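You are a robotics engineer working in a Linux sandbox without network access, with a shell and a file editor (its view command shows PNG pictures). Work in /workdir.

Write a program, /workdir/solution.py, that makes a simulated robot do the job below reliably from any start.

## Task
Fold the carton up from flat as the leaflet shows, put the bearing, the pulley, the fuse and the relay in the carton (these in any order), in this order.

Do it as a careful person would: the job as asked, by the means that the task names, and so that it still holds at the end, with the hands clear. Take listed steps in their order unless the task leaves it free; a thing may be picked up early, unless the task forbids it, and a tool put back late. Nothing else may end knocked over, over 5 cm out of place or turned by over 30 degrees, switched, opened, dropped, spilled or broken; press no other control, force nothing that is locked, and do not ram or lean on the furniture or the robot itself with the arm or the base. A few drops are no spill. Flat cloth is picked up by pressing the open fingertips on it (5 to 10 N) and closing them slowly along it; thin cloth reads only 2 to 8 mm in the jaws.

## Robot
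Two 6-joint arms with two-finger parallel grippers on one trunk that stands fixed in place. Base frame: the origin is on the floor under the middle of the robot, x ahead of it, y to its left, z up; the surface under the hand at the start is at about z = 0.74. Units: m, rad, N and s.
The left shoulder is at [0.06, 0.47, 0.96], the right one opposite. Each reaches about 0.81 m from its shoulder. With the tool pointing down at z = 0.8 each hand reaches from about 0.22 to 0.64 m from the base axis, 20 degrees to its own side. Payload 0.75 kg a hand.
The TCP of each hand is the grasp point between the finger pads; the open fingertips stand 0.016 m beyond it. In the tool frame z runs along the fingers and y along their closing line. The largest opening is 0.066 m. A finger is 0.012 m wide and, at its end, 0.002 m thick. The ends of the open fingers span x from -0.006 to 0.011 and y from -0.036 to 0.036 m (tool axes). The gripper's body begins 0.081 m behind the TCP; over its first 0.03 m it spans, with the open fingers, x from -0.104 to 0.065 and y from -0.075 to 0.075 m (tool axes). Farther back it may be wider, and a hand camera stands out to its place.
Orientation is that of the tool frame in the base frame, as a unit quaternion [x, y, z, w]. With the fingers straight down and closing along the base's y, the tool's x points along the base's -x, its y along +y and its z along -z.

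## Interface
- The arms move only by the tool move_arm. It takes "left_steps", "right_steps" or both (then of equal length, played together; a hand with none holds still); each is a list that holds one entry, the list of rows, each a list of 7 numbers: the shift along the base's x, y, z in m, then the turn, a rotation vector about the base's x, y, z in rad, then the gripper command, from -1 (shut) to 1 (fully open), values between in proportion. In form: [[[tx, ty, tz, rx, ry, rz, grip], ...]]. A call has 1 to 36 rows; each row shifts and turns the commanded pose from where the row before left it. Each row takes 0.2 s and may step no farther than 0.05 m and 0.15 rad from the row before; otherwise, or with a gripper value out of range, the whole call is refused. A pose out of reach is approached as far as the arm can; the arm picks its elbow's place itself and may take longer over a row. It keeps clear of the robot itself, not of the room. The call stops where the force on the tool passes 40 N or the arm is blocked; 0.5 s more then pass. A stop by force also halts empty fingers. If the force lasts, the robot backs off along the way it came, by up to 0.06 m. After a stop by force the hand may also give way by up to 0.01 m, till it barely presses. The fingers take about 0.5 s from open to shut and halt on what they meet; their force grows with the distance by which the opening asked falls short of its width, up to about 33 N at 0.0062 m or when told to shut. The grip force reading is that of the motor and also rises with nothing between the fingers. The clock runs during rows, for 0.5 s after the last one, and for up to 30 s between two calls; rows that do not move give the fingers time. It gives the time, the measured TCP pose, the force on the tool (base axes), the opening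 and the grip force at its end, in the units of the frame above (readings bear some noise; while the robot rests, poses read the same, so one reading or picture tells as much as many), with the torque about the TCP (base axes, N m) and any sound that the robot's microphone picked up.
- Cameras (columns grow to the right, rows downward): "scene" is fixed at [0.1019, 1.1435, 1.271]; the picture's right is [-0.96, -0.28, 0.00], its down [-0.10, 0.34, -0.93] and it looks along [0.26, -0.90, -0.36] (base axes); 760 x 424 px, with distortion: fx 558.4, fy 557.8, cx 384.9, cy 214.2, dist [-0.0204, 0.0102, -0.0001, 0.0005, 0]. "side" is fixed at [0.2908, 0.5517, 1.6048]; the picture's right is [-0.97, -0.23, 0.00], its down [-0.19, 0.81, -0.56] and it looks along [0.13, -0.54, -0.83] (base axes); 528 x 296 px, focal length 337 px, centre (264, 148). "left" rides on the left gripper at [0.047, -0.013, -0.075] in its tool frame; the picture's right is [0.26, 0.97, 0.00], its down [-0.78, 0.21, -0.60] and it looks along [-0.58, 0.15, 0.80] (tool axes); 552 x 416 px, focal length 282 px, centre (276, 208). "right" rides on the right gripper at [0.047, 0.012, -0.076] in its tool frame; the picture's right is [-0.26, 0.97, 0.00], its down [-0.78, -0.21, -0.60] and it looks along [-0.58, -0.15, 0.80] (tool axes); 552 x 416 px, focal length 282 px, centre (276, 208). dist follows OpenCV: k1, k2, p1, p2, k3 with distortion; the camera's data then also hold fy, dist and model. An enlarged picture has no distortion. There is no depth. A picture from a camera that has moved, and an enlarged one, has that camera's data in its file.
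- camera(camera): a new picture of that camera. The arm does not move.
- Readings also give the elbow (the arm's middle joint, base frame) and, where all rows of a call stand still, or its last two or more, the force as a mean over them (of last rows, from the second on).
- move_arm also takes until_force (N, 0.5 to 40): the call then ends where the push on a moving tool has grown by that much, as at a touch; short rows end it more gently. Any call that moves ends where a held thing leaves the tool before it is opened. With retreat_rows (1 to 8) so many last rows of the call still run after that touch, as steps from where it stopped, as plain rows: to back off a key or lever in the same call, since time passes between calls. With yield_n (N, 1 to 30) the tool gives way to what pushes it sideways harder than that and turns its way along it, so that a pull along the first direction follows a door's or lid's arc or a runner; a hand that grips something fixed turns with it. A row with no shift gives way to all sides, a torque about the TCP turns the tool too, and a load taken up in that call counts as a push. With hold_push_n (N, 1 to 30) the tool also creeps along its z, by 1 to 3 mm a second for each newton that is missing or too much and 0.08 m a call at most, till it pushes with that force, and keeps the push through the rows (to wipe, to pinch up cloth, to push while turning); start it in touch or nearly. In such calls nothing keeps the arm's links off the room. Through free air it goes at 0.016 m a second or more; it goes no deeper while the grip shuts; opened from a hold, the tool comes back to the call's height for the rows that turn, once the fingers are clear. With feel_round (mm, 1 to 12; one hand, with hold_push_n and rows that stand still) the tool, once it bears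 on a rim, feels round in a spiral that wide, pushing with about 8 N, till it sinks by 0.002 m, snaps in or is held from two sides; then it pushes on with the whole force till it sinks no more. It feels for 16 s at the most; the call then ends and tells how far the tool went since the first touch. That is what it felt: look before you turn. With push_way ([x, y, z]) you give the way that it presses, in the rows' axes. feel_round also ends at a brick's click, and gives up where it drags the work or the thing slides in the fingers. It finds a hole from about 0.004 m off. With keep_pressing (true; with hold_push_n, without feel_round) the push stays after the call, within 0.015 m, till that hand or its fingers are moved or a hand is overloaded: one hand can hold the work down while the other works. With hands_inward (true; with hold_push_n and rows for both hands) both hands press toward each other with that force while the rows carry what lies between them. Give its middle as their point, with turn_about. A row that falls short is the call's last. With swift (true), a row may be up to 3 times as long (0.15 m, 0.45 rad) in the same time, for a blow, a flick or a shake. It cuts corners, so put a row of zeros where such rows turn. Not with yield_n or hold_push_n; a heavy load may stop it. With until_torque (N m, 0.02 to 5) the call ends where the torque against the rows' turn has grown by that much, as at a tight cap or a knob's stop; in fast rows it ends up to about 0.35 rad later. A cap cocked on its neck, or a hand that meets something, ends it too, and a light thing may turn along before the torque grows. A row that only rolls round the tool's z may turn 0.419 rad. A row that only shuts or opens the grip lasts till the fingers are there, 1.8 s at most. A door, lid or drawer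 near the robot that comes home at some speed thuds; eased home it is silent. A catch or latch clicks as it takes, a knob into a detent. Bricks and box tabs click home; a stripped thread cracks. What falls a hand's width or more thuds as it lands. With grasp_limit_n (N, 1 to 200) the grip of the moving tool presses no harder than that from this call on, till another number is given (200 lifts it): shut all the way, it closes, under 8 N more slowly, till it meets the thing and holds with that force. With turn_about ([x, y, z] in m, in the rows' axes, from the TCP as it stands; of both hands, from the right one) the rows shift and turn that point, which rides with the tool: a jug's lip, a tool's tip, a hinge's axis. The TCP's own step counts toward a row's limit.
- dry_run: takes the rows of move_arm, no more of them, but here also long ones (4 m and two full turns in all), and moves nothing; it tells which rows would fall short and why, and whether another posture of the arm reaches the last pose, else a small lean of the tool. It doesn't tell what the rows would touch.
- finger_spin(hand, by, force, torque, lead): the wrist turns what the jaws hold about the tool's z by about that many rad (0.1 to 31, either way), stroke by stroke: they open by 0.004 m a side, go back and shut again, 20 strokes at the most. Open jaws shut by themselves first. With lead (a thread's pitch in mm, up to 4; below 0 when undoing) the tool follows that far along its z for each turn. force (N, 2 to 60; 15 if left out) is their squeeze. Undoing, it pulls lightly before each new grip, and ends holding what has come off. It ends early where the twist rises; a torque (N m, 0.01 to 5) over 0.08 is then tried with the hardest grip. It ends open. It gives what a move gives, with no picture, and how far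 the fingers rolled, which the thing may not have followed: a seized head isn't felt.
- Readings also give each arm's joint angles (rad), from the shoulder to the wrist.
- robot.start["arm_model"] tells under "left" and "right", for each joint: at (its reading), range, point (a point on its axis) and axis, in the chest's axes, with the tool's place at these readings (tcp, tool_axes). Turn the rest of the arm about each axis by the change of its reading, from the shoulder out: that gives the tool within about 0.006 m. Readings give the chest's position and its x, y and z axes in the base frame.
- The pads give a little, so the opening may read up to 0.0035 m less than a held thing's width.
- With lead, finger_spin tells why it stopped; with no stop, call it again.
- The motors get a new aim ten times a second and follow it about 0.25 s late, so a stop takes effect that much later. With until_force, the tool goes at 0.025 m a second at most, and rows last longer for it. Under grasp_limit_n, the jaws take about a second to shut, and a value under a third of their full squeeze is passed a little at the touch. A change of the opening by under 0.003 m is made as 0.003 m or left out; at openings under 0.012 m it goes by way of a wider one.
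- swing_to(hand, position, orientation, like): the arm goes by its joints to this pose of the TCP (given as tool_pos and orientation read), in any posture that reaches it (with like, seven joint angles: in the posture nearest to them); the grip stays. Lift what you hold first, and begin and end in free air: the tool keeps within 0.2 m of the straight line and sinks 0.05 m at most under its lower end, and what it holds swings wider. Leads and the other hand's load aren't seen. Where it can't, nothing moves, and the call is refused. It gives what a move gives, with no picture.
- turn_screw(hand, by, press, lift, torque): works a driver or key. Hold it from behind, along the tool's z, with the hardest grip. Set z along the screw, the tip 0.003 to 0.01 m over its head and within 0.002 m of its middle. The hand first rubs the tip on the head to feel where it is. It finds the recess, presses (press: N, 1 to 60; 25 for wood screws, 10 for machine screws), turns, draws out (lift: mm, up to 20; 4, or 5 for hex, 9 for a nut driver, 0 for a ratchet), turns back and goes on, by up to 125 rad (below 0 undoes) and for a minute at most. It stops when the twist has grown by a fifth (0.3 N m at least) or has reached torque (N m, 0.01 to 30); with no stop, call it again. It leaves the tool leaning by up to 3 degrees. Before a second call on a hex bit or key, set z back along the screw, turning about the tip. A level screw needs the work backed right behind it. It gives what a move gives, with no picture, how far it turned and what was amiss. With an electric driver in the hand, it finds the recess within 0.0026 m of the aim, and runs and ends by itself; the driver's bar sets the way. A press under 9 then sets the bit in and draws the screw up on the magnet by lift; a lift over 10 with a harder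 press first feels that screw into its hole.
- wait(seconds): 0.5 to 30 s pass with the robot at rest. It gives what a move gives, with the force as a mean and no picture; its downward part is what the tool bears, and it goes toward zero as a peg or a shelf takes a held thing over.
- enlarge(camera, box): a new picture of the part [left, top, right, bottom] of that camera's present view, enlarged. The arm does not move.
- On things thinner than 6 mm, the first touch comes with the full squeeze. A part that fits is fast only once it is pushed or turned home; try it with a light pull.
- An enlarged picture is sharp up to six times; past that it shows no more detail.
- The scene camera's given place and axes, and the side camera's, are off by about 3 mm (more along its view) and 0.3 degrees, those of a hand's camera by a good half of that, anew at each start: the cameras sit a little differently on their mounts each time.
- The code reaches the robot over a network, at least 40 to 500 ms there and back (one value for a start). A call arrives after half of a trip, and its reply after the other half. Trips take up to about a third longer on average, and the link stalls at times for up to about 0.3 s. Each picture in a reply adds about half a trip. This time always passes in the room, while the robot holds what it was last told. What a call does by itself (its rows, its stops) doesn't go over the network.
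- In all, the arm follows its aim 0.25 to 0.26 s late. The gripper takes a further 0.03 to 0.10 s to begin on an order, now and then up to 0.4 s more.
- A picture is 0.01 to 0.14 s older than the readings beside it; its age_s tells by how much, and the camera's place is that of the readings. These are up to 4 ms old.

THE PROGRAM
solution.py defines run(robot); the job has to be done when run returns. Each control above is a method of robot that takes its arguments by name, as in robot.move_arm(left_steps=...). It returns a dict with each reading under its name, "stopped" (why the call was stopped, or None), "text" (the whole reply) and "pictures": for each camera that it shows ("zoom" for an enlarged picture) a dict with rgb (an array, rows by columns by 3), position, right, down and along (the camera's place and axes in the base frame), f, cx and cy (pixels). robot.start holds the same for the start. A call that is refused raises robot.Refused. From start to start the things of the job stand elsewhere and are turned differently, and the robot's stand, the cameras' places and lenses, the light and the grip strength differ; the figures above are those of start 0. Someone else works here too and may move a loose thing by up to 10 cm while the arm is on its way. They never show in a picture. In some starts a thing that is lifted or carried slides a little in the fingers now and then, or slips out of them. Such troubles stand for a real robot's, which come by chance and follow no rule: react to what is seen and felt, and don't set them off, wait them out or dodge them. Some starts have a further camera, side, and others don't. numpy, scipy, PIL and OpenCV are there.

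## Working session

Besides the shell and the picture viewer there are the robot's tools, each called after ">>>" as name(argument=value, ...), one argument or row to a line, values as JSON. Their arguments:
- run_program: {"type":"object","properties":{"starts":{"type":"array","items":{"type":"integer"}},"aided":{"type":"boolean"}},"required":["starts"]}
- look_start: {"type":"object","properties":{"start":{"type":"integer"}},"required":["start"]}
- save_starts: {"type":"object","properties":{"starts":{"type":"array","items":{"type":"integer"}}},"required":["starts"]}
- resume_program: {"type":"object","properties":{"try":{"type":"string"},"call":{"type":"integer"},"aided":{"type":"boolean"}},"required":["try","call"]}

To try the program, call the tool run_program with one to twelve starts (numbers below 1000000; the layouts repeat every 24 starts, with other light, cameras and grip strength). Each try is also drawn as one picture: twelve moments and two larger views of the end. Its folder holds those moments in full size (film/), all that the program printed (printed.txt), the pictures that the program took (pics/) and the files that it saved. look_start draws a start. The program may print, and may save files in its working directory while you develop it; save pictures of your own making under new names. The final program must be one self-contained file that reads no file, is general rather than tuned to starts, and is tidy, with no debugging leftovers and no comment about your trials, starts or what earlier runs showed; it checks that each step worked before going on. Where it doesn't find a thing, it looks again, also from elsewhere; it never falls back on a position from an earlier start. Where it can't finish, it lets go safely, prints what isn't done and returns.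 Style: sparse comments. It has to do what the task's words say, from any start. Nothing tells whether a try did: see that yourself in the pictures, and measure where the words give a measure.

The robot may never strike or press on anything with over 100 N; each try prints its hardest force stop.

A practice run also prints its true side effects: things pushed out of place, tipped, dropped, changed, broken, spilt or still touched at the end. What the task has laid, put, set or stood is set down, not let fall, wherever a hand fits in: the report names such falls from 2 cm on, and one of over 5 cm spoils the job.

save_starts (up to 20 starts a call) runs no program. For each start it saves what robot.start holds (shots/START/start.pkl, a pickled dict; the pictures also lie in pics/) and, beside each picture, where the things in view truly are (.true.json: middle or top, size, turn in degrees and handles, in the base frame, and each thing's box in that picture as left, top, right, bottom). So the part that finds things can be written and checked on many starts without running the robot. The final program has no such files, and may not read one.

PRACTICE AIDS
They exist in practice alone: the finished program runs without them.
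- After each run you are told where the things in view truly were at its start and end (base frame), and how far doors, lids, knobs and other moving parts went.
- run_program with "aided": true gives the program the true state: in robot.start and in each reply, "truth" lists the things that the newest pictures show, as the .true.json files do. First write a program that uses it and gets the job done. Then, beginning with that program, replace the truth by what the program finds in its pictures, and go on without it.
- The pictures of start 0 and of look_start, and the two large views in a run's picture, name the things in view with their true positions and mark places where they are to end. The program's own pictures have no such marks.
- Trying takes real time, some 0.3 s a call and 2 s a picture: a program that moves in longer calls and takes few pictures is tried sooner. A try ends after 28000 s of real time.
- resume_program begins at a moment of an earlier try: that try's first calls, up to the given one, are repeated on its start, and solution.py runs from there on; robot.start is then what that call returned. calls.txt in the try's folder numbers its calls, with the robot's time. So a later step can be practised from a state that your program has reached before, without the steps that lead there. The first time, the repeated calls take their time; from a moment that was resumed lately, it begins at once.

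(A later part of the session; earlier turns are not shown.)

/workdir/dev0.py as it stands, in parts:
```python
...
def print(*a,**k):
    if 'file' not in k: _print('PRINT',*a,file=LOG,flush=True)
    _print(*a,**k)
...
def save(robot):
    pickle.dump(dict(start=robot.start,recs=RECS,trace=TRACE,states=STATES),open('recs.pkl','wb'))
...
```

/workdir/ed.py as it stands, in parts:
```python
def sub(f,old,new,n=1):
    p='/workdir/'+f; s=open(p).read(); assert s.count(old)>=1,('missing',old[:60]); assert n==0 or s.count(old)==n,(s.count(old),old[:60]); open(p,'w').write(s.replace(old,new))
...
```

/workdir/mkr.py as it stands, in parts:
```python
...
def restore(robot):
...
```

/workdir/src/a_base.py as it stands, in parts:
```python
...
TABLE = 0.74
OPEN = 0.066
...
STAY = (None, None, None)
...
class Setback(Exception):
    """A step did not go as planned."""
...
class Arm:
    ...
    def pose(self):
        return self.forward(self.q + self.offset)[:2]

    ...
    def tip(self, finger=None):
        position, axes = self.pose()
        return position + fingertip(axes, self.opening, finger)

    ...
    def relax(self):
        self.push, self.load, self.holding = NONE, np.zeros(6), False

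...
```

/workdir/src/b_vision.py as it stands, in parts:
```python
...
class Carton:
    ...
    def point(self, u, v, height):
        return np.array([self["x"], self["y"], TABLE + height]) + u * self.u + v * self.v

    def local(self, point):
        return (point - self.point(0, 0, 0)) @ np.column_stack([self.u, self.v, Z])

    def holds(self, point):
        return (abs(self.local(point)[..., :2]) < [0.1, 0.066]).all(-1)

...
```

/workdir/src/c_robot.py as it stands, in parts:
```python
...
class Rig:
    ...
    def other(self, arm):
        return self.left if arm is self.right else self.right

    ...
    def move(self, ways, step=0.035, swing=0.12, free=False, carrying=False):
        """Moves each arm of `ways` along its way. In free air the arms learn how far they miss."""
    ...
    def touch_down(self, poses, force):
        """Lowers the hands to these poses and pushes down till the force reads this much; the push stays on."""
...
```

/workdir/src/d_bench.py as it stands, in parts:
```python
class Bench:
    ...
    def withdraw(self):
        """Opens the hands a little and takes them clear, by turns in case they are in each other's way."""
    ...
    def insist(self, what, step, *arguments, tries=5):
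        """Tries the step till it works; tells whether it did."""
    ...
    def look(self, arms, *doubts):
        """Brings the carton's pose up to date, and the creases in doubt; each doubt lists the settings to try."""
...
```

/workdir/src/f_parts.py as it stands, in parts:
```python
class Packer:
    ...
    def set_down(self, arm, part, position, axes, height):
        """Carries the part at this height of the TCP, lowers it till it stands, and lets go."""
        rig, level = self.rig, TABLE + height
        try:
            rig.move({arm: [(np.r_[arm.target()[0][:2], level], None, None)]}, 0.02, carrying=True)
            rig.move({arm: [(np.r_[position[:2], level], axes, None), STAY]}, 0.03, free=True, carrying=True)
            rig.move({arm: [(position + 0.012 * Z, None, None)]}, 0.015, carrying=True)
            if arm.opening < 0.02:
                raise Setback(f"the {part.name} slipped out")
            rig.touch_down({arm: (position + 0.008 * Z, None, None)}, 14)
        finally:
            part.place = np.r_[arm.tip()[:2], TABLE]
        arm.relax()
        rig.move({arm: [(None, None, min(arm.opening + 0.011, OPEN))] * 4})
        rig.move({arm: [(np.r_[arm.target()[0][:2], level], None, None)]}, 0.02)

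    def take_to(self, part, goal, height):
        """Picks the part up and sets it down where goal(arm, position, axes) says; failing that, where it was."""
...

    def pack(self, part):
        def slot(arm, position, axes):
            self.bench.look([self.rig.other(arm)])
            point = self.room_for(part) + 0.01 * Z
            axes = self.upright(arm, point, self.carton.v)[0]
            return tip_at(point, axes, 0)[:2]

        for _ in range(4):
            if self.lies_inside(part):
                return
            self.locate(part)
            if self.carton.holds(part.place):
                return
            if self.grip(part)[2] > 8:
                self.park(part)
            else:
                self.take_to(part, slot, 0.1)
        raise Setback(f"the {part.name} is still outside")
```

```bash
cd /workdir; cat src/b_vision.py; cat dev0.py
```

```text
class View:
    """A picture with its camera, and its pixels sorted into card (1), table (-1) and the rest (0)."""

    def __init__(self, picture, arm=None):
        self.picture, self.arm = picture, arm
        self.position = np.array(picture["position"])
        self.axes = np.column_stack([picture["right"], picture["down"], picture["along"]])
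        if arm:
            position, axes = arm.reading
            self.q, self.on_tool = arm.q.copy(), (axes.T @ (self.position - position), axes.T @ self.axes)
            self.place(arm.offset, arm.mount)
        self.rgb = cv2.GaussianBlur(picture["rgb"].astype(np.float32), (0, 0), 0.8)
        red, blue, self.light = self.rgb[..., 0], self.rgb[..., 2], self.rgb.max(2)
        self.warmth = red - blue
        chroma = cv2.GaussianBlur(self.warmth / (red + blue + 10), (0, 0), 0.7)
        lit = self.light > 55
        cool = lit & (chroma < np.percentile(chroma[lit], 5) + 0.1)
        # Overexposure takes the colour out.
        self.chroma = chroma - min(np.median(chroma[cool]), -0.03) + np.interp(red, [240, 252], [0, 0.09])
        self.level = np.median(self.light[cool])
        card = (self.chroma > np.where(self.light > 0.62 * self.level, 0.28, 0.45)) & (self.light > 0.25 * self.level)
        self.open = 1 - self.fingers() if arm else np.ones(card.shape, np.uint8)
        self.kind = (card - ((self.chroma < 0.13) & (self.light > 0.3 * self.level)) * 1.0) * self.open
        self.telling = abs(self.kind)

    def fingers(self):
        (position, axes), half = self.arm.pose(), self.arm.opening / 2
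        corners = np.array([*itertools.product((-0.002, 0.01), (half - 0.001, half + 0.003), [0.017]),
                            *itertools.product((-0.028, 0.026), (half + 0.003, half + 0.033), [-0.056])])
        mask = np.zeros(self.light.shape, np.uint8)
        for side in SIDES:
            pixels = self.project(position + corners * (1, side, 1) @ axes.T)
            cv2.fillConvexPoly(mask, cv2.convexHull(np.int32(pixels)), 1)
        return cv2.dilate(mask, np.ones((7, 7)))

    def place(self, offset, mount):
        position, axes = self.arm.forward(self.q + offset)[:2]
        self.position = position + axes @ (self.on_tool[0] + mount[:3])
        self.axes = axes @ turn(mount[3:]) @ self.on_tool[1]

    def project(self, points):
        c, local = self.picture, (points - self.position) @ self.axes
        depth = np.maximum(local[..., 2], 0.01)
        x, y = local[..., 0] / depth, local[..., 1] / depth
        if "dist" in c:
            k1, k2, p1, p2, k3 = c["dist"]
            r = np.minimum(x * x + y * y, 1.5)
            gain = 1 + r * (k1 + r * (k2 + r * k3))
            x, y = x * gain + 2 * p1 * x * y + p2 * (r + 2 * x * x), y * gain + 2 * p2 * x * y + p1 * (r + 2 * y * y)
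        return np.stack([c["cx"] + c["f"] * x, c["cy"] + c.get("fy", c["f"]) * y], -1) - 0.5

    def ground(self, pixel, height):
        """The point at this height over the table that a hand's camera shows at the pixel."""
        c = self.picture
        ray = (pixel + 0.5 - [c["cx"], c["cy"]]) / c["f"] @ self.axes[:, :2].T + self.axes[:, 2]
        return self.position + ray * (TABLE + height - self.position[2]) / np.minimum(ray[..., 2:], -0.01)

    def within(self, edge):
        """The floor before the table's edge is coloured much like card, so an outline may be lost on it."""
        self.telling[self.ground(np.indices(self.kind.shape)[::-1].transpose(1, 2, 0), 0)[..., 0] < edge + 0.004] = 0
        return self

    @staticmethod
    def sample(image, pixels, order=0, outside=0.0):
        return map_coordinates(image, [pixels[..., 1], pixels[..., 0]], order=order, cval=outside)

    def card_ends(self, inside, outside):
        """Whether card at the first pixels gives way to table or to shade at the second."""
        darker = self.sample(self.light, outside) < 0.5 * self.sample(self.light, inside)
        shade = darker & (self.sample(self.open, outside) > 0)
        return (self.sample(self.kind, inside) > 0) & ((self.sample(self.kind, outside) < 0) | shade)

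    def kind_at(self, points):
        return self.sample(self.kind, self.project(points))

    def near(self):
        return np.linalg.norm(GRID - self.position, axis=-1) < 0.55

    def cover(self, polygons):
        mask = np.zeros(self.light.shape, np.uint8)
        for corners in polygons:
            cv2.fillPoly(mask, [np.clip(self.project(corners), -4000, 4000).round().astype(np.int32)], 1)
        return mask


def blank_panels():
    """name: (parent, a point of the crease, its axis, outline), in mm along the blank (u) and across it (v)."""
    def both(half):
        return half + [(u, -v) for u, v in half[::-1]]

    panels = {"base": (None, (0, 0), Z, both([(-118, 77), (118, 77)]))}
    for sv in SIDES:
        panels["wall", sv] = ("base", (0, 77 * sv), sv * X,
                              np.array([(-114.7, 77), (-114.7, 133.8), (114.7, 133.8), (114.7, 77)]) * (1, sv))
        for su in SIDES:
            ear = [(114.7, 78.5), (114.7, 131.8), (162, 129), (186.5, 116.5), (186.5, 83), (182, 78.5)]
            panels["ear", su, sv] = (("wall", sv), (114.7 * su, 0), -su * Y, np.array(ear) * (su, sv))
    for su in SIDES:
        parent = "base"
        inner = [(182.6, 72.7), (238, 70.3), (238, 54), (241, 53), (241, 27), (238, 26)]
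        for name, half in (("outer", [(118, 78.5), (175.3, 78.5)]), ("top", [(175.3, 73), (182.6, 72.7)]),
                           ("inner", inner)):
            panels[name, su] = (parent, (half[0][0] * su, 0), -su * Y, np.array(both(half)) * (su, 1))
            parent = name, su
    return panels


def between(crease, low, high):
    return [{crease: angle} for angle in range(low, high + 1, 5)]


def end_shapes(side):
    """Ways in which an end may stand, the last of them closed."""
    curls = [(bend - max(bend - 60, 0) / 2, max(bend - 60, 0) / 2) for bend in range(0, 151, 6)]
    shapes = [(outer, *curl) for outer in range(0, 67, 6) for curl in curls] + [(90, 85, 95)]
    return [dict(zip([("outer", side), ("top", side), ("inner", side)], shape)) for shape in shapes]


class Carton:
    """The carton's pose and crease angles (m and degrees), fitted to its outline in pictures.
    Its u points to the robot's right and its v away from the robot."""

    PANELS = blank_panels()
    POSE = {"x": 1.0, "y": 1.0, "yaw": 300.0}

    def __init__(self):
        self.state = dict.fromkeys(["x", "y", "yaw", "z", "roll", "pitch"] + list(self.PANELS), 0.0)
        self.corners = [np.c_[np.array(p[3]) / 1000, np.zeros(len(p[3]))] for p in self.PANELS.values()]
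        marks = []
        for index, corners in enumerate(self.corners):
            following = np.roll(corners, -1, 0)
            sense = np.sign(np.cross(corners, following)[:, 2].sum())
            for a, b in zip(corners, following):
                n = int(norm(b - a) / 0.005) if norm(b - a) > 0.008 else 0
                marks += [(index, a + (k + 0.5) / n * (b - a), sense * np.cross(unit(b - a), Z)) for k in range(n)]
        self.panel, self.marks, self.outward = map(np.array, zip(*marks))

    def __getitem__(self, key):
        return self.state[key]

    @property
    def u(self):
        return np.array([sin(self["yaw"]), -cos(self["yaw"]), 0])

    @property
    def v(self):
        return np.cross(Z, self.u)

    def point(self, u, v, height):
        return np.array([self["x"], self["y"], TABLE + height]) + u * self.u + v * self.v

    def local(self, point):
        return (point - self.point(0, 0, 0)) @ np.column_stack([self.u, self.v, Z])

    def holds(self, point):
        return (abs(self.local(point)[..., :2]) < [0.1, 0.066]).all(-1)

    def frames(self, state):
        frames = {None: (turn(np.radians([state["roll"], state["pitch"], 0])) @ turn(np.radians(state["yaw"] - 90) * Z),
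                         np.array([state["x"], state["y"], TABLE + THICK / 2 + state["z"]]))}
        folds = turn([np.radians(state[name]) * panel[2] for name, panel in self.PANELS.items()])
        for fold, (name, (parent, crease, _, _)) in zip(folds, self.PANELS.items()):
            (r, t), crease = frames[parent], np.array([*crease, 0]) / 1000
            frames[name] = r @ fold, t + r @ (crease - fold @ crease)
        return tuple(map(np.array, zip(*list(frames.values())[1:])))

    def polygons(self, state):
        return [corners @ r.T + t for corners, r, t in zip(self.corners, *self.frames(state))]

    def placed(self, state, panel, points):
        r, t = self.frames(state)
        return np.einsum("nij,nj->ni", r[panel], points) + t[panel]

    def probes(self, state, margin, every=1):
        """Points just inside and just outside the panels' edges."""
        panel, marks, out = self.panel[::every], self.marks[::every], self.outward[::every] * margin
        return self.placed(state, np.r_[panel, panel], np.r_[marks - out, marks + out]).reshape(2, -1, 3)

    @staticmethod
    def support(views, probes):
        total = 0
        for view in views:
            inside, outside = view.project(probes)
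            total = total + (np.minimum(view.sample(view.kind, inside), 0) + view.card_ends(inside, outside)).sum(-1)
        return total

    def search_pose(self, views, state, reach, swing, step):
        shifts = np.array([(x, y, 0) for x, y in itertools.product(np.arange(-reach, reach + 1e-6, step), repeat=2)])
        best = -np.inf, state
        for yaw in state["yaw"] + np.linspace(-swing, swing, 2 * int(np.ceil(swing / step / 300)) + 1):
            probes = self.probes({**state, "yaw": yaw}, step, 2)
            score = self.support(views, probes[:, None] + shifts[:, None]) - np.linalg.norm(shifts, axis=1) * 20
            x, y, _ = shifts[score.argmax()]
            if score.max() > best[0]:
                best = score.max(), {**state, "x": state["x"] + x, "y": state["y"] + y, "yaw": yaw}
        return best[1]

    def search_creases(self, views, state, choices):
        """The state with the best of these settings of its creases."""
        trials = [{**state, **choice} for choice in choices]
        score = self.support(views, np.stack([self.probes(trial, 0.004) for trial in trials], 1))
        return trials[np.argmax(score - [sum(abs(c[key] - state[key]) for key in c) / 25 for c in choices])]

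    def find_edges(self, view, state, reach):
        """Matches for the outline's marks: panel, point on it, pixel, normal. Also the count in clear view."""
        r = self.frames(state)[0][self.panel]
        middle, out = self.placed(state, self.panel, self.marks), np.einsum("nij,nj->ni", r, self.outward)
        facing = np.sign(np.sum(r[..., 2] * (view.position - middle), 1))
        cut_seen = np.sum(out * (view.position - middle), 1) > 0
        rise = (facing * np.where(cut_seen, 0.3, 1) * THICK / 2)[:, None]
        points = middle + rise * r[..., 2]
        pixels = view.project(points)
        along = view.project(points + 1e-3 * np.cross(r[..., 2], out)) - pixels
        normal = along[:, ::-1] * (1, -1) / np.maximum(np.linalg.norm(along, axis=1, keepdims=True), 1e-6)
        normal *= np.sign(np.sum(normal * (view.project(points + 1e-3 * out) - pixels), 1))[:, None]
        outline = view.sample(view.cover(self.polygons(state)), pixels + 3 * normal, outside=1) == 0
        shifts = np.arange(-reach, reach + 0.1, 0.25)

        def line(shift):
            return pixels[:, None] + (shifts + shift)[:, None] * normal[:, None]

        drop = view.sample(view.warmth, line(-1), 1) - view.sample(view.warmth, line(1), 1)
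        drop *= view.card_ends(line(-3), line(4.5))
        best = (drop * np.exp(-0.5 * (shifts / reach) ** 2)).argmax(1)
        good = outline & (drop.max(1) > 8) & (best > 0) & (best < len(shifts) - 1)
        telling = view.sample(view.telling, pixels - 3 * normal) * view.sample(view.telling, pixels + 4 * normal)
        matches = self.panel, self.marks + rise * Z, pixels + shifts[best, None] * normal, normal
        return [m[good] for m in matches], int((outline & (telling > 0) | good).sum())

    def misfit(self, view, state, matches):
        panel, points, pixels, normal = matches
        return np.sum((view.project(self.placed(state, panel, points)) - pixels) * normal, 1)

    def refine(self, views, state, freedom, reaches):
        """The best state, with each key of `freedom` held about that near to where it is; matches; their share."""
        start, scale = np.array([state[key] for key in freedom]), np.array(list(freedom.values()))
        size = np.array([0.001 if key in ("x", "y", "z") else 1.0 for key in freedom])

        def changed(step):
            return {**state, **dict(zip(freedom, start + step * size))}

        def errors(step):
            now = changed(step)
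            return np.concatenate([self.misfit(v, now, m) for v, (m, _) in zip(views, found)])

        step = np.zeros(len(start))
        for reach in reaches:
            found = [self.find_edges(view, changed(step), reach) for view in views]
            for _ in range(3):
                miss = errors(step)
                slope = np.array([errors(step + 0.05 * e) - miss for e in np.eye(len(step))]).T / 0.05
                weight, prior = 0.15 / (1 + (miss / max(0.7, reach / 5)) ** 2), (size / scale) ** 2
                step = step - np.linalg.solve((slope.T * weight) @ slope + np.diag(prior),
                                              (slope.T * weight) @ miss + prior * step)
        close = int((abs(errors(step)) < 1.5).sum())
        return changed(step), [m for m, _ in found], close / max(60, sum(n for _, n in found))

    def fit(self, views, doubts, held):
        """Takes the pose and the creases in doubt from the views, if they agree with an outline."""
        creases = {key: 20 for choices in doubts for key in choices[0]}
        slack = {**dict.fromkeys(list(self.PANELS)[1:], 3), **creases, "z": 0.001, "roll": 0.4, "pitch": 0.4}
        for reach, swing in [(0, 0)] * held + [(0.02, 8), (0.13, 45)]:
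            state, pose = self.state, self.POSE if reach else {"x": 0.0004, "y": 0.0004, "yaw": 0.2}
            for again in False, True:
                for choices in doubts:
                    state = self.search_creases(views, state, choices)
                if reach and not again:
                    state = self.search_pose(views, state, reach, swing, 0.01)
                    state = self.refine(views, state, self.POSE, (16, 8, 5))[0]
            state, _, share = self.refine(views, state, {**pose, **slack}, (8, 5, 3, 3))
            if share > 0.7:
                self.state.update({key: state[key] for key in [*self.POSE, *creases]})
                return True
        return False


def disc(radius, *heights):
    return np.array([(radius * cos(a), radius * sin(a), h) for a in range(0, 360, 15) for h in heights]) / 1000


def block(length, width, *heights):
    return np.array(list(itertools.product((-length / 2, length / 2), (-width / 2, width / 2), heights))) / 1000
< truncated lines 285-395 >
...nd(dict(n=CALLS[0],h=arm.name,pic=v.picture,q=arm.q.copy(),reading=arm.reading,off=arm.offset.copy(),mount=arm.mount.copy(),truth=dict(KNOWN),opening=arm.opening,state=dict(B[0].carton.state))); return v
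Rig.view=view
B=[None]; P=[None]
def wrap(cls,name,after=None,before=None):
    f=getattr(cls,name)
    def g(s,*a,**k):
        if before: before(s,*a,**k)
        r=f(s,*a,**k)
        if after: after(s,r,*a,**k)
        return r
    setattr(cls,name,g)
def nm(a): return [getattr(x,'name',x) for x in a]
def at(f):
    p=f.carton.local(f.arm.tip(f.toward))*1000; return np.round([p[0]*f.arm.side,p[1],p[2]-f.ground*1000]).astype(int).tolist()
def fgo(f,r,*pts,**k):
    if VERBOSE[0]>1: h=f.rig.other(f.arm); h=h if h.holding else None; log('   ',np.round(pts[-1][:3]).astype(int).tolist(),'at',at(f),'w%.0f'%(f.arm.opening*1e3),f.arm.force.round().astype(int).tolist(),int(norm(h.force)) if h else '',angles())
wrap(Finger,'go',fgo)
wrap(Finger,'plant',lambda f,r,*a:log('  plant',at(f),'ground %.1f'%(f.ground*1e3),'F',int(norm(f.arm.force))))
wrap(Folder,'press',lambda s,r,spots,lean:log('  press',*[f"{a.name[0]} z{(a.tip()[2]-TABLE)*1e3:.1f} v{s.carton.local(a.tip())[1]*1e3:.0f} F{a.force.round().astype(int).tolist()} r{a.stretch(*a.pose()):.2f}" for a in spots],angles()))
for n in 'lift_ear','pull_wall','flatten_ear','overfold_wall','fold_ear','push_wall','lift_flap','raise_end','roll_end','seat_end':
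    wrap(Folder,n,lambda s,r,*a,n=n:log(CALLS[0],n,*nm(a),'' if r is None else r,'|',angles()))
_refine=Carton.refine; SHARE=[0,0,None]
def refine(s,*a):
    r=_refine(s,*a); SHARE[:]=r[2],sum(len(m[0]) for m in r[1]),r[0]; return r
Carton.refine=refine
def looked(b,r,arms,*doubts):
    c=b.carton; creases=[k for d in doubts for k in d[0]]; RECS[-1]['doubts']=doubts; RECS[-1]['narms']=len(arms)
    log(CALLS[0],'look',''.join(a.name[0] for a in arms),mm([c['x'],c['y']]),'%.1f z%.1f q%.2f n%d'%(c['yaw'],SHARE[2]['z']*1e3,*SHARE[:2]),*['%s=%.0f'%(short(k),c[k]) for k in creases],'|',tpose(),angles(True) if creases else '')
wrap(Bench,'look',looked)
def snap(b,what,*a,**k):
    log('==',CALLS[0],what); STATES[CALLS[0]]=dict(state=dict(b.carton.state),edge=b.table_edge,arms=[dict(offset=a.offset,mount=a.mount,bias=a.bias.copy(),command=a.command,aim=a.aim.copy(),heading=a.heading.copy(),width=a.width) for a in b.rig.arms],parts=[(p.place,p.yaw) for p in P[0].parts] if P[0] else [],table=np.packbits(P[0].table).tobytes() if P[0] else None)
wrap(Bench,'insist',before=snap)
_init=Bench.__init__
def init(s,robot): _init(s,robot); B[0]=s; KNOWN.update({t['name']:t for t in robot.start.get('truth',[])})
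Bench.__init__=init
_cal=calibrate
def calibrate(*a):
    r=_cal(*a)
    if len(r)>7 or VERBOSE[0]>1: log('cal',r.round(1))
    return r
def save(robot):
    pickle.dump(dict(start=robot.start,recs=RECS,trace=TRACE,states=STATES),open('recs.pkl','wb'))
_move=Rig.move
def rmove(s,ways,*a,**k):
    _move(s,ways,*a,**k)
    if VERBOSE[0] and sys._getframe(1).f_code.co_name=='rock':
        a=list(ways)[0]; c=B[0].carton; p=c.local(a.tip())*1000; z=a.pose()[1][:,2]
        log('    rock',[round(p[0]*a.side),round(p[2])],'lean %.0f w%.1f'%(np.degrees(np.arcsin(-a.side*z@c.u)),a.opening*1e3),a.force.round().astype(int).tolist(),angles())
Rig.move=rmove
_angles=angles; LASTA=[set()]
def angles(full=False):
    now=_angles().split(); 
    if full: LASTA[0]=set(now); return ' '.join(now)
    gone=[n+'=0' for n in {x.split('=')[0] for x in LASTA[0]}-{x.split('=')[0] for x in now}]
    out=[x for x in now if x not in LASTA[0]]+gone; LASTA[0]=set(now); return ' '.join(out)

wrap(Packer,'__init__',lambda s,r,*a:P.__setitem__(0,s))
def tp(n):
    t=KNOWN.get(n); return f"{mm(t['centre'])} {t['yaw']%180:.0f}"+(f" tilt{t['tilt']}" if t.get('tilt') else '') if t else ''
wrap(Packer,'confirm',lambda s,r,p,pl:log(CALLS[0],'confirm',p.name,*([mm(p.place[:2]),int(p.yaw%180)] if r else ['NO',mm(pl[:2])]),'|',tp(p.name)))
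wrap(Packer,'survey',lambda s,r,si:log(CALLS[0],'survey',*[f"{p.name[0]}{sc:.2f}{(pl[:2]*100).round().astype(int).tolist()}" for p,sc,pl,y in r]))
wrap(Packer,'explore',lambda s,r:log('edge',s.bench.table_edge))
wrap(Packer,'pick',lambda s,r,p:log(CALLS[0],'pick',p.name,'tip',mm(r[0].tip()-TABLE*Z),'lean %.0f w%.1f'%(np.degrees(np.arccos(-r[2][2,2])),r[0].opening*1e3),r[0].force.round().astype(int).tolist()))
def sd(s,r,*a,**k):
    if sys._getframe(3).f_code.co_name=='set_down':
        for arm in a[0]: log(CALLS[0],'down',mm(arm.tip()-TABLE*Z),'local',mm(B[0].carton.local(arm.tip())[:2]),'w%.1f'%(arm.opening*1e3),arm.force.round().astype(int).tolist())
wrap(Rig,'touch_down',sd)

wrap(Packer,'lies_inside',lambda s,r,p:log(CALLS[0],'inside',p.name,mm(p.place[:2]),'|',tp(p.name)) if r else None)
def sd2(s,r,*a,**k):
    if sys._getframe(2).f_code.co_name=='seat_end':
        for arm in a[0]: log('  seat',mm(B[0].carton.local(arm.tip())),arm.force.round().astype(int).tolist(),angles())
wrap(Rig,'touch_down',sd2)
```

```bash
cd /workdir; sed -n 280,365p src/b_vision.py; grep -n "put the\|confirm\|pick\|down\|inside\|PRINT\|STOP" runs/065_start126/log.txt | tail -50 | cut -c1-200
```

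```text
    return np.array([(radius * cos(a), radius * sin(a), h) for a in range(0, 360, 15) for h in heights]) / 1000


def block(length, width, *heights):
    return np.array(list(itertools.product((-length / 2, length / 2), (-width / 2, width / 2), heights))) / 1000


def around(image, radius):
    """Means over discs of GRID."""
    n = round(radius / CELL)
    kernel = np.hypot(*np.mgrid[-n:n + 1, -n:n + 1]) <= n
    return cv2.filter2D(image.astype(np.float32), -1, kernel / kernel.sum())


class Part:
    """A loose part: its body, what may stick out of that, and where it was last seen."""

    def __init__(self, name, colour, body, trim):
        self.name, self.colour, self.body, self.trim = name, colour, body, trim
        self.round = len(body) > 8
        self.place, self.yaw = None, 0.0

    def match(self, view, evidence, place, yaw, reach):
        """How well the silhouette fits near this place, and where."""
        body, trim = (view.project(place + shape @ turn(np.radians(yaw) * Z).T) for shape in (self.body, self.trim))
        middle = place + self.body.mean(0)
        scale = view.picture["f"] / norm(middle - view.position)
        half, reach, centre = int(0.065 * scale), int(reach * scale), view.project(middle)
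        mask = np.zeros((2, 2 * half + 1, 2 * half + 1), np.uint8)
        for layer, pixels in zip(mask, (body, trim)):
            corners = np.int32(np.clip(pixels - centre + half, -999, 999) * 16)
            cv2.fillConvexPoly(layer, cv2.convexHull(corners), 1, shift=4)
        depth, gap = (cv2.distanceTransform(m, cv2.DIST_L2, 3) for m in (mask[0], 1 - mask[0]))
        inside = mask[0] * np.where(depth < 0.005 * scale, 1, 0.3)
        rim = (gap > 1.5) & (gap < 1.5 + 0.006 * scale) & (mask[1] == 0)
        template = (inside / inside.sum() - rim / max(rim.sum(), 1)).astype(np.float32) / 2
        size = 2 * (half + reach) + 1
        crop = cv2.warpAffine(evidence, np.c_[np.eye(2), half + reach - centre], (size, size))
        _, score, _, best = cv2.minMaxLoc(cv2.matchTemplate(crop, template, cv2.TM_CCORR))
        return score, view.ground(centre + best - reach, middle[2] - TABLE) - self.body.mean(0), yaw

    def fit(self, view, evidence, place):
        best = 0, place, 0
        for turns, reach in (range(0, 180, 15), 0.016), (range(-9, 10, 3), 0.006):
            fits = [self.match(view, evidence, best[1], best[2] + t, reach) for t in ([0] if self.round else turns)]
            best = max(fits, key=lambda fit: fit[0])
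        # The bearing's dark seal tells it from the pulley.
        band, rim = (np.median(view.sample(view.light, view.project(best[1] + disc(r, 20.5)), 1)) for r in (17.5, 22))
        mistaken = self.round and (band < 0.7 * rim) != (self.name == "bearing")
        return best[0] - 0.3 * mistaken, *best[1:]


def parts():
    return [Part("bearing", "pale", disc(23.5, 20.5), disc(24.5, 0, 20)),
            Part("pulley", "pale", np.r_[disc(25, 20), disc(14, 31)], disc(26, 0, 20)),
            Part("relay", "blue", block(43, 34, 0, 32), block(76, 34, 0, 32)),
            Part("fuse", "pale", block(50, 40, 0, 29), block(82, 17, 10, 19))]


def colours(view):
    """How far each pixel of a hand's camera speaks for a blue part and for a pale one. The fingers say nothing."""
    dark = (view.light < 0.62 * view.level) & (view.chroma > 0.08)
    blue = np.interp(view.chroma, [-0.14, -0.07, 0.08, 0.12, 0.3, 0.38], [1, -1, -1, 0.2, 0.2, -0.7])
    blue = cv2.morphologyEx(np.where(dark, 0.2, blue), cv2.MORPH_CLOSE, np.ones((7, 7)))
    pale = np.interp(view.chroma, [0.06, 0.12, 0.3, 0.38], [-1, 1, 1, -1])
    patches = cv2.connectedComponents(cv2.morphologyEx(np.uint8(dark), cv2.MORPH_OPEN, np.ones((5, 5))))[1]
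    clear = ~(np.isin(patches, patches[-1]) & (patches > 0))
    return {"blue": np.float32(blue * clear), "pale": np.float32(pale * clear)}


def spot_parts(view, parts):
    """{part: (score, place, yaw)} for those that this view of a hand's camera shows on the table."""
    found = {}
    for colour, evidence in colours(view).items():
        above = view.sample(evidence, view.project(GRID + 0.018 * Z)) > 0.3
        promise = (around(above, 0.02) - 1.4 * around(above, 0.056)) * view.near()
        for _ in range(10):
            cell = np.unravel_index(promise.argmax(), promise.shape)
            if promise[cell] < 0.15:
                break
            promise[np.linalg.norm(GRID - GRID[cell], axis=-1) < 0.04] = 0
            fits = {p: p.fit(view, evidence, GRID[cell]) for p in parts if p.colour == colour}
            part = max(fits, key=lambda p: fits[p][0])
            if fits[part][0] > found.get(part, [0.66 if colour == "pale" else 0.52])[0]:
                found[part] = fits[part]
    return found
11:27 confirm bearing [630, 303] 0 | [630, 309, 750] 70
13:29 confirm pulley [530, 342] 0 | [530, 348, 755] 13
14:32 pick pulley tip [530, 343, 6] lean 0 w49.1 [2, 0, 4]
15:38 down [523, 423, 5] local [-383, -56] w49.1 [5, 0, 13]
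16:42 confirm pulley [524, 423] 0 | [523, 428, 755] 12
18:44 confirm relay [427, -334] 78 | [432, -324, 756] 77
19:47 pick relay tip [427, -335, 7] lean 0 w33.1 [1, 0, 5]
20:54 down [424, -426, 7] local [459, 83] w33.1 [-3, 0, 14]
21:58 confirm relay [425, -425] 78 | [429, -415, 756] 77
25:84 confirm fuse [342, -256] 126 | [344, -254, 754] 125
26:87 pick fuse tip [343, -256, 7] lean 0 w39.3 [2, 2, 6]
27:STOP 89 stopped in row 8 (right hand): the held thing left the tool; the commanded pose is now the measured one
28:PRINT Trying to move the fuse aside: stopped in row 8 (right hand): the held thing left the tool.
29:94 confirm fuse [328, -445] 114 | [331, -444, 754] 114
226:== 359 put the bearing in the carton
227:362 confirm bearing [630, 304] 0 | [630, 309, 750] 70
228:365 pick bearing tip [633, 304, 7] lean 6 w46.3 [-8, 2, 5]
230:373 down [355, 59, 9] local [-56, -38] w46.2 [1, 0, 13]
231:377 inside bearing [356, 60] | [357, 67, 753] 87
232:== 377 put the pulley in the carton
233:379 confirm pulley [524, 423] 0 | [523, 428, 755] 12
234:382 pick pulley tip [524, 425, 8] lean 0 w47.7 [3, 0, 5]
236:390 down [422, 64, 10] local [-56, 29] w47.7 [-6, 7, 13]
237:394 inside pulley [416, 68] | [425, 72, 758] 19
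238:== 394 put the relay in the carton
239:397 confirm relay [425, -425] 75 | [429, -415, 756] 77
240:400 pick relay tip [424, -424, 5] lean 0 w33.0 [1, 0, 2]
242:406 down [412, 21, 69] local [-12, 16] w33.5 [-9, -13, 37]
243:411 inside relay [412, 28] | [421, 43, 760] 7 tilt90
244:== 411 put the fuse in the carton
245:414 confirm fuse [328, -445] 114 | [331, -444, 754] 114
246:417 pick fuse tip [327, -444, 6] lean 0 w39.3 [-4, -2, 9]
248:423 down [382, 177, 34] local [-57, 9] w39.4 [-4, -9, 14]
249:428 inside fuse [400, 192] | [388, 148, 766] 163 tilt90
250:== 428 put the bearing in the carton
251:430 inside bearing [400, 136] | [336, 173, 753] 97
252:== 430 put the pulley in the carton
253:432 inside pulley [336, 168] | [408, 197, 758] 27
254:== 432 put the relay in the carton
255:434 inside relay [416, 36] | [421, 43, 760] 7 tilt90
256:== 434 put the fuse in the carton
257:436 inside fuse [396, 192] | [388, 148, 766] 163 tilt90
258:PRINT The carton is folded and holds all four parts.
```

```bash
cd /workdir; grep -h "down \[" runs/065_*/log.txt runs/063_*/log.txt | awk '{print}' | cut -c1-110 | sort -t, -k3 | awk 'NR%3==0' | head -50; cat ed.py
```

```text
347 down [365, 56, 10] local [-56, -35] w45.0 [0, -1, 13]
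380 down [427, 65, 10] local [-56, 32] w49.2 [1, -1, 16]
393 down [419, 57, 10] local [-57, 28] w49.1 [-4, 5, 16]
434 down [394, -54, 10] local [59, -5] w39.5 [-6, -8, 15]
436 down [396, -67, 10] local [61, -2] w39.2 [-2, -2, 14]
364 down [431, 59, 11] local [-55, 31] w48.7 [-9, 8, 15]
336 down [367, 62, 11] local [-57, -34] w46.2 [0, 1, 14]
353 down [435, 63, 12] local [-56, 31] w49.1 [-9, 8, 14]
376 down [383, -3, 13] local [2, -4] w33.0 [4, 6, 15]
390 down [403, -61, 14] local [58, -2] w39.4 [0, 1, 14]
423 down [382, 177, 34] local [-57, 9] w39.4 [-4, -9, 14]
70 down [452, -425, 4] local [493, 2] w32.9 [-2, -1, 13]
39 down [359, 423, 5] local [-356, -89] w45.1 [1, 0, 15]
379 down [507, 419, 5] local [-414, 133] w47.9 [-1, 0, 14]
69 down [449, -427, 5] local [477, -145] w33.0 [-5, -2, 13]
69 down [527, -427, 5] local [497, 85] w33.3 [-2, 0, 16]
54 down [538, 423, 6] local [-356, 89] w47.4 [1, 0, 12]
38 down [377, 422, 6] local [-438, -27] w45.1 [3, 0, 14]
84 down [499, -438, 6] local [389, -34] w39.4 [3, 0, 14]
87 down [459, -426, 6] local [503, 93] w39.3 [1, 0, 12]
40 down [381, 422, 7] local [-274, -270] w48.0 [4, -1, 12]
37 down [417, 422, 7] local [-381, 50] w45.0 [1, -1, 14]
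313 down [347, 49, 7] local [-57, -38] w45.4 [-3, 5, 13]
58 down [556, -426, 7] local [380, 299] w39.4 [-1, 0, 16]
59 down [499, -426, 7] local [455, 97] w39.5 [-3, -1, 13]
399 down [405, -57, 7] local [58, -5] w39.4 [4, 5, 12]
419 down [398, -13, 7] local [6, -2] w32.9 [-7, -8, 13]
39 down [458, 422, 8] local [-423, -65] w47.7 [4, 0, 14]
389 down [422, 68, 8] local [-57, 30] w48.6 [-4, 5, 12]
342 down [347, 55, 8] local [-58, -37] w46.6 [-4, 7, 12]
82 down [305, -425, 8] local [374, -94] w33.0 [4, -1, 13]
410 down [389, -2, 8] local [4, -4] w33.1 [5, 7, 12]
75 down [301, -426, 8] local [430, -171] w39.5 [2, 2, 13]
395 down [400, -1, 8] local [6, -3] w33.0 [-2, -2, 13]
366 down [389, -65, 8] local [60, -4] w39.4 [-4, -6, 13]
377 down [431, 61, 9] local [-55, 28] w48.0 [-1, 1, 13]
358 down [358, 57, 9] local [-57, -35] w45.1 [0, 3, 12]
390 down [582, -424, 9] local [435, 164] w33.2 [-3, -1, 12]
412 down [401, -56, 9] local [60, -4] w39.3 [3, 3, 16]
def sub(f,old,new,n=1):
    p='/workdir/'+f; s=open(p).read(); assert s.count(old)>=1,('missing',old[:60]); assert n==0 or s.count(old)==n,(s.count(old),old[:60]); open(p,'w').write(s.replace(old,new))
def between(f,a,b,new):
    p='/workdir/'+f; s=open(p).read(); i=s.index(a); j=s.index(b,i) if b else len(s); open(p,'w').write(s[:i]+new+s[j:])
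```

```bash
cd /workdir; mkdir -p old/v65 && cp src/*.py old/v65/; python3 - <<'E'
from ed import *
f='src/f_parts.py'
sub(f,'''            rig.move({arm: [(position + 0.012 * Z, None, None)]}, 0.015, carrying=True)
            if arm.opening < 0.02:
                raise Setback(f"the {part.name} slipped out")
            rig.touch_down({arm: (position + 0.008 * Z, None, None)}, 14)
        finally:
            part.place = np.r_[arm.tip()[:2], TABLE]
        arm.relax()
        rig.move({arm: [(None, None, min(arm.opening + 0.011, OPEN))] * 4})
''','''            # A part that has slid down in the jaws stands early.
            for above in 0.028, 0.018, 0.008:
                rig.move({arm: [(position + above * Z, None, None)]}, 0.015, carrying=True)
                if arm.force[2] > 14:
                    break
            if arm.opening < 0.02:
                raise Setback(f"the {part.name} slipped out")
            rig.touch_down({arm: STAY}, 14)
        finally:
            part.place = np.r_[arm.tip()[:2], TABLE]
        if arm.pose()[0][2] > position[2] + 0.032:
            raise Setback(f"the {part.name} came down on something")
        arm.relax()
        rig.move({arm: [STAY] * 2 + [(None, None, min(arm.opening + 0.011, OPEN))] * 4})
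''')
sub(f,'''    def pack(self, part):
        def slot(arm, position, axes):
            self.bench.look([self.rig.other(arm)])
''','''    def follow_carton(self, arm):
        """Looks where the carton is now; what lies in it has gone along."""
        carton = self.carton
        packed = {p: carton.local(p.place) for p in self.parts if p.place is not None and carton.holds(p.place)}
        self.bench.look([arm])
        for part, spot in packed.items():
            part.place = carton.point(*spot)

    def pack(self, part):
        def slot(arm, position, axes):
            self.follow_carton(self.rig.other(arm))
''')
sub(f,"self.take_to(part, slot, 0.1)","self.take_to(part, slot, 0.125)")
E
cat > y2.py <<'E'
def run(robot):
    b,k=restore(robot); VERBOSE[0]=2
    try:
        packing = [(f"put the {part.name} in the carton", k.pack, part) for part in k.parts]
        for s in packing[2:]: b.insist(*s)
        print([s[0] for s in packing if not b.insist(*s,tries=2)])
        b.withdraw()
    finally: save(robot)
E
python3 mkr.py 065_start126 394 y2.py
```

```text
runs/065_start126
391 737.2 s move_arm
392 738.8 s move_arm
393 742.0 s move_arm
394 742.3 s camera
395 745.1 s move_arm
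396 749.1 s move_arm
397 749.4 s camera
```

>>> resume_program(
  try="065_start126",
  call=393,
  aided=true,
)

```text
start 126: the program ran to its end; ended at 864 s after 65 calls; force stops 0; side effects: none; picture: runs/067_start126/film.png
truly, at the start (base frame, m): carton middle [0.473, 0.042, 0.741], turned -106.0 degrees; bearing middle [0.63, 0.309, 0.75], turned 70.0 degrees; carton inside top [0.477, 0.041, 0.743], turned -106.0 degrees; pulley middle [0.53, 0.348, 0.755], turned -167.0 degrees; fuse middle [0.344, -0.254, 0.754], turned -55.0 degrees; relay middle [0.432, -0.324, 0.756], turned 77.0 degrees; carton front wall middle [0.371, 0.071, 0.741], turned to 0.0 degrees (shut 90.0, open 0.0); carton left front ear middle [0.413, 0.214, 0.741], turned to 0.0 degrees (shut 90.0, open 0.0); carton right front ear middle [0.332, -0.074, 0.741], turned to 0.0 degrees (shut 90.0, open 0.0); carton right wall top middle [0.424, -0.131, 0.741], turned to 0.0 degrees (shut 90.0, open 0.0); carton right outer wall middle [0.433, -0.1, 0.741], turned to 0.0 degrees (shut 90.0, open 0.0); carton right inner wall middle [0.415, -0.162, 0.741], turned to 0.0 degrees (shut 90.0, open 0.0); carton left outer wall middle [0.513, 0.184, 0.741], turned to 0.0 degrees (shut 90.0, open 0.0); carton left wall top middle [0.522, 0.215, 0.741], turned to 0.0 degrees (shut 90.0, open 0.0); carton left inner wall middle [0.531, 0.246, 0.741], turned to 0.0 degrees (shut 90.0, open 0.0); carton right back ear middle [0.533, -0.13, 0.741], turned to 0.0 degrees (shut 90.0, open 0.0)
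truly, at the end (base frame, m): carton middle [0.399, 0.012, 0.741], turned -87.0 degrees; bearing middle [0.359, 0.069, 0.753], turned 88.0 degrees; carton inside top [0.403, 0.012, 0.743], turned -87.0 degrees; pulley middle [0.425, 0.072, 0.758], turned -161.0 degrees; fuse middle [0.398, -0.05, 0.757], turned 3.0 degrees; relay middle [0.387, 0.009, 0.76], turned -172.0 degrees; carton left wall top middle [0.393, 0.127, 0.799], turned to 90.6 degrees (shut 90.0, open 0.0); carton right wall top middle [0.405, -0.103, 0.799], turned to 92.6 degrees (shut 90.0, open 0.0); carton left outer wall middle [0.393, 0.13, 0.771], turned to 89.5 degrees (shut 90.0, open 0.0); carton right outer wall middle [0.405, -0.107, 0.771], turned to 89.5 degrees (shut 90.0, open 0.0); carton left inner wall middle [0.393, 0.123, 0.771], turned to 88.7 degrees (shut 90.0, open 0.0); carton right inner wall middle [0.405, -0.1, 0.771], turned to 86.7 degrees (shut 90.0, open 0.0); carton left back ear middle [0.435, 0.129, 0.77], turned to 89.6 degrees (shut 90.0, open 0.0); carton right front ear middle [0.363, -0.106, 0.77], turned to 89.6 degrees (shut 90.0, open 0.0); carton left front ear middle [0.351, 0.124, 0.77], turned to 89.6 degrees (shut 90.0, open 0.0); carton right back ear middle [0.447, -0.101, 0.77], turned to 89.6 degrees (shut 90.0, open 0.0)
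truly, parts that move: carton front wall turns from 90 (shut) to 0 (open) degrees: 0 at the start, -0.1 to 160.4 on the way, 89.3 at the end; carton left front ear turns from 90 (shut) to 0 (open) degrees: 0 at the start, -75.5 to 90.1 on the way, 89.6 at the end; carton right front ear turns from 90 (shut) to 0 (open) degrees: 0 at the start, -75.5 to 90 on the way, 89.6 at the end; carton right wall top turns from 90 (shut) to 0 (open) degrees: 0 at the start, -0.3 to 98.4 on the way, 92.6 at the end; carton right outer wall turns from 90 (shut) to 0 (open) degrees: 0 at the start, -2.4 to 90.5 on the way, 89.5 at the end; carton right inner wall turns from 90 (shut) to 0 (open) degrees: 0 at the start, 0 to 110.9 on the way, 86.7 at the end; carton left outer wall turns from 90 (shut) to 0 (open) degrees: 0 at the start, -0.1 to 90.5 on the way, 89.5 at the end; carton left wall top turns from 90 (shut) to 0 (open) degrees: 0 at the start, 0 to 98 on the way, 90.6 at the end
Trying to put the relay in the carton: stopped in row 6 (right hand): the held thing left the tool.
[]
```

```bash
cd /workdir; cut -c1-220 runs/067_start126/log.txt; cat runs/067_start126/printed.txt | head
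```

```text
== 0 put the relay in the carton
3 confirm relay [425, -424] 75 | [429, -415, 756] 77
6 pick relay tip [425, -423, 6] lean 0 w33.0 [3, 1, 6]
8 look l [397, 8] 2.9 z-0.2 q0.94 n295 | c=[399, 12] 3 
STOP 9 stopped in row 6 (right hand): the held thing left the tool; the commanded pose is now the measured one
PRINT Trying to put the relay in the carton: stopped in row 6 (right hand): the held thing left the tool.
15 confirm relay [458, -487] 132 | [455, -480, 757] 129 tilt90
18 pick relay tip [457, -490, 5] lean 0 w31.2 [2, 0, 6]
20 look l [397, 8] 2.8 z-0.3 q0.96 n296 | c=[399, 12] 3 
28 down [395, 2, 8] local [6, -2] w31.1 [-5, -6, 17]
33 inside relay [396, -4] | [387, 4, 760] 2 tilt90
== 33 put the fuse in the carton
36 confirm fuse [328, -445] 114 | [331, -444, 754] 114
39 pick fuse tip [328, -447, 4] lean 0 w39.3 [3, 0, 8]
41 look l [397, 8] 2.9 z-0.2 q0.95 n293 | c=[399, 12] 3 
49 down [397, -53, 7] local [61, -3] w39.3 [-4, -5, 13]
53 inside fuse [392, -52] | [398, -50, 757] 3
== 53 put the bearing in the carton
56 inside bearing [356, 64] | [359, 69, 753] 88
== 56 put the pulley in the carton
58 inside pulley [408, 76] | [425, 72, 758] 19
== 58 put the relay in the carton
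61 inside relay [396, 12] | [387, 9, 760] 8 tilt90
== 61 put the fuse in the carton
63 inside fuse [392, -52] | [398, -50, 757] 3
PRINT []
Trying to put the relay in the carton: stopped in row 6 (right hand): the held thing left the tool.
[]
```

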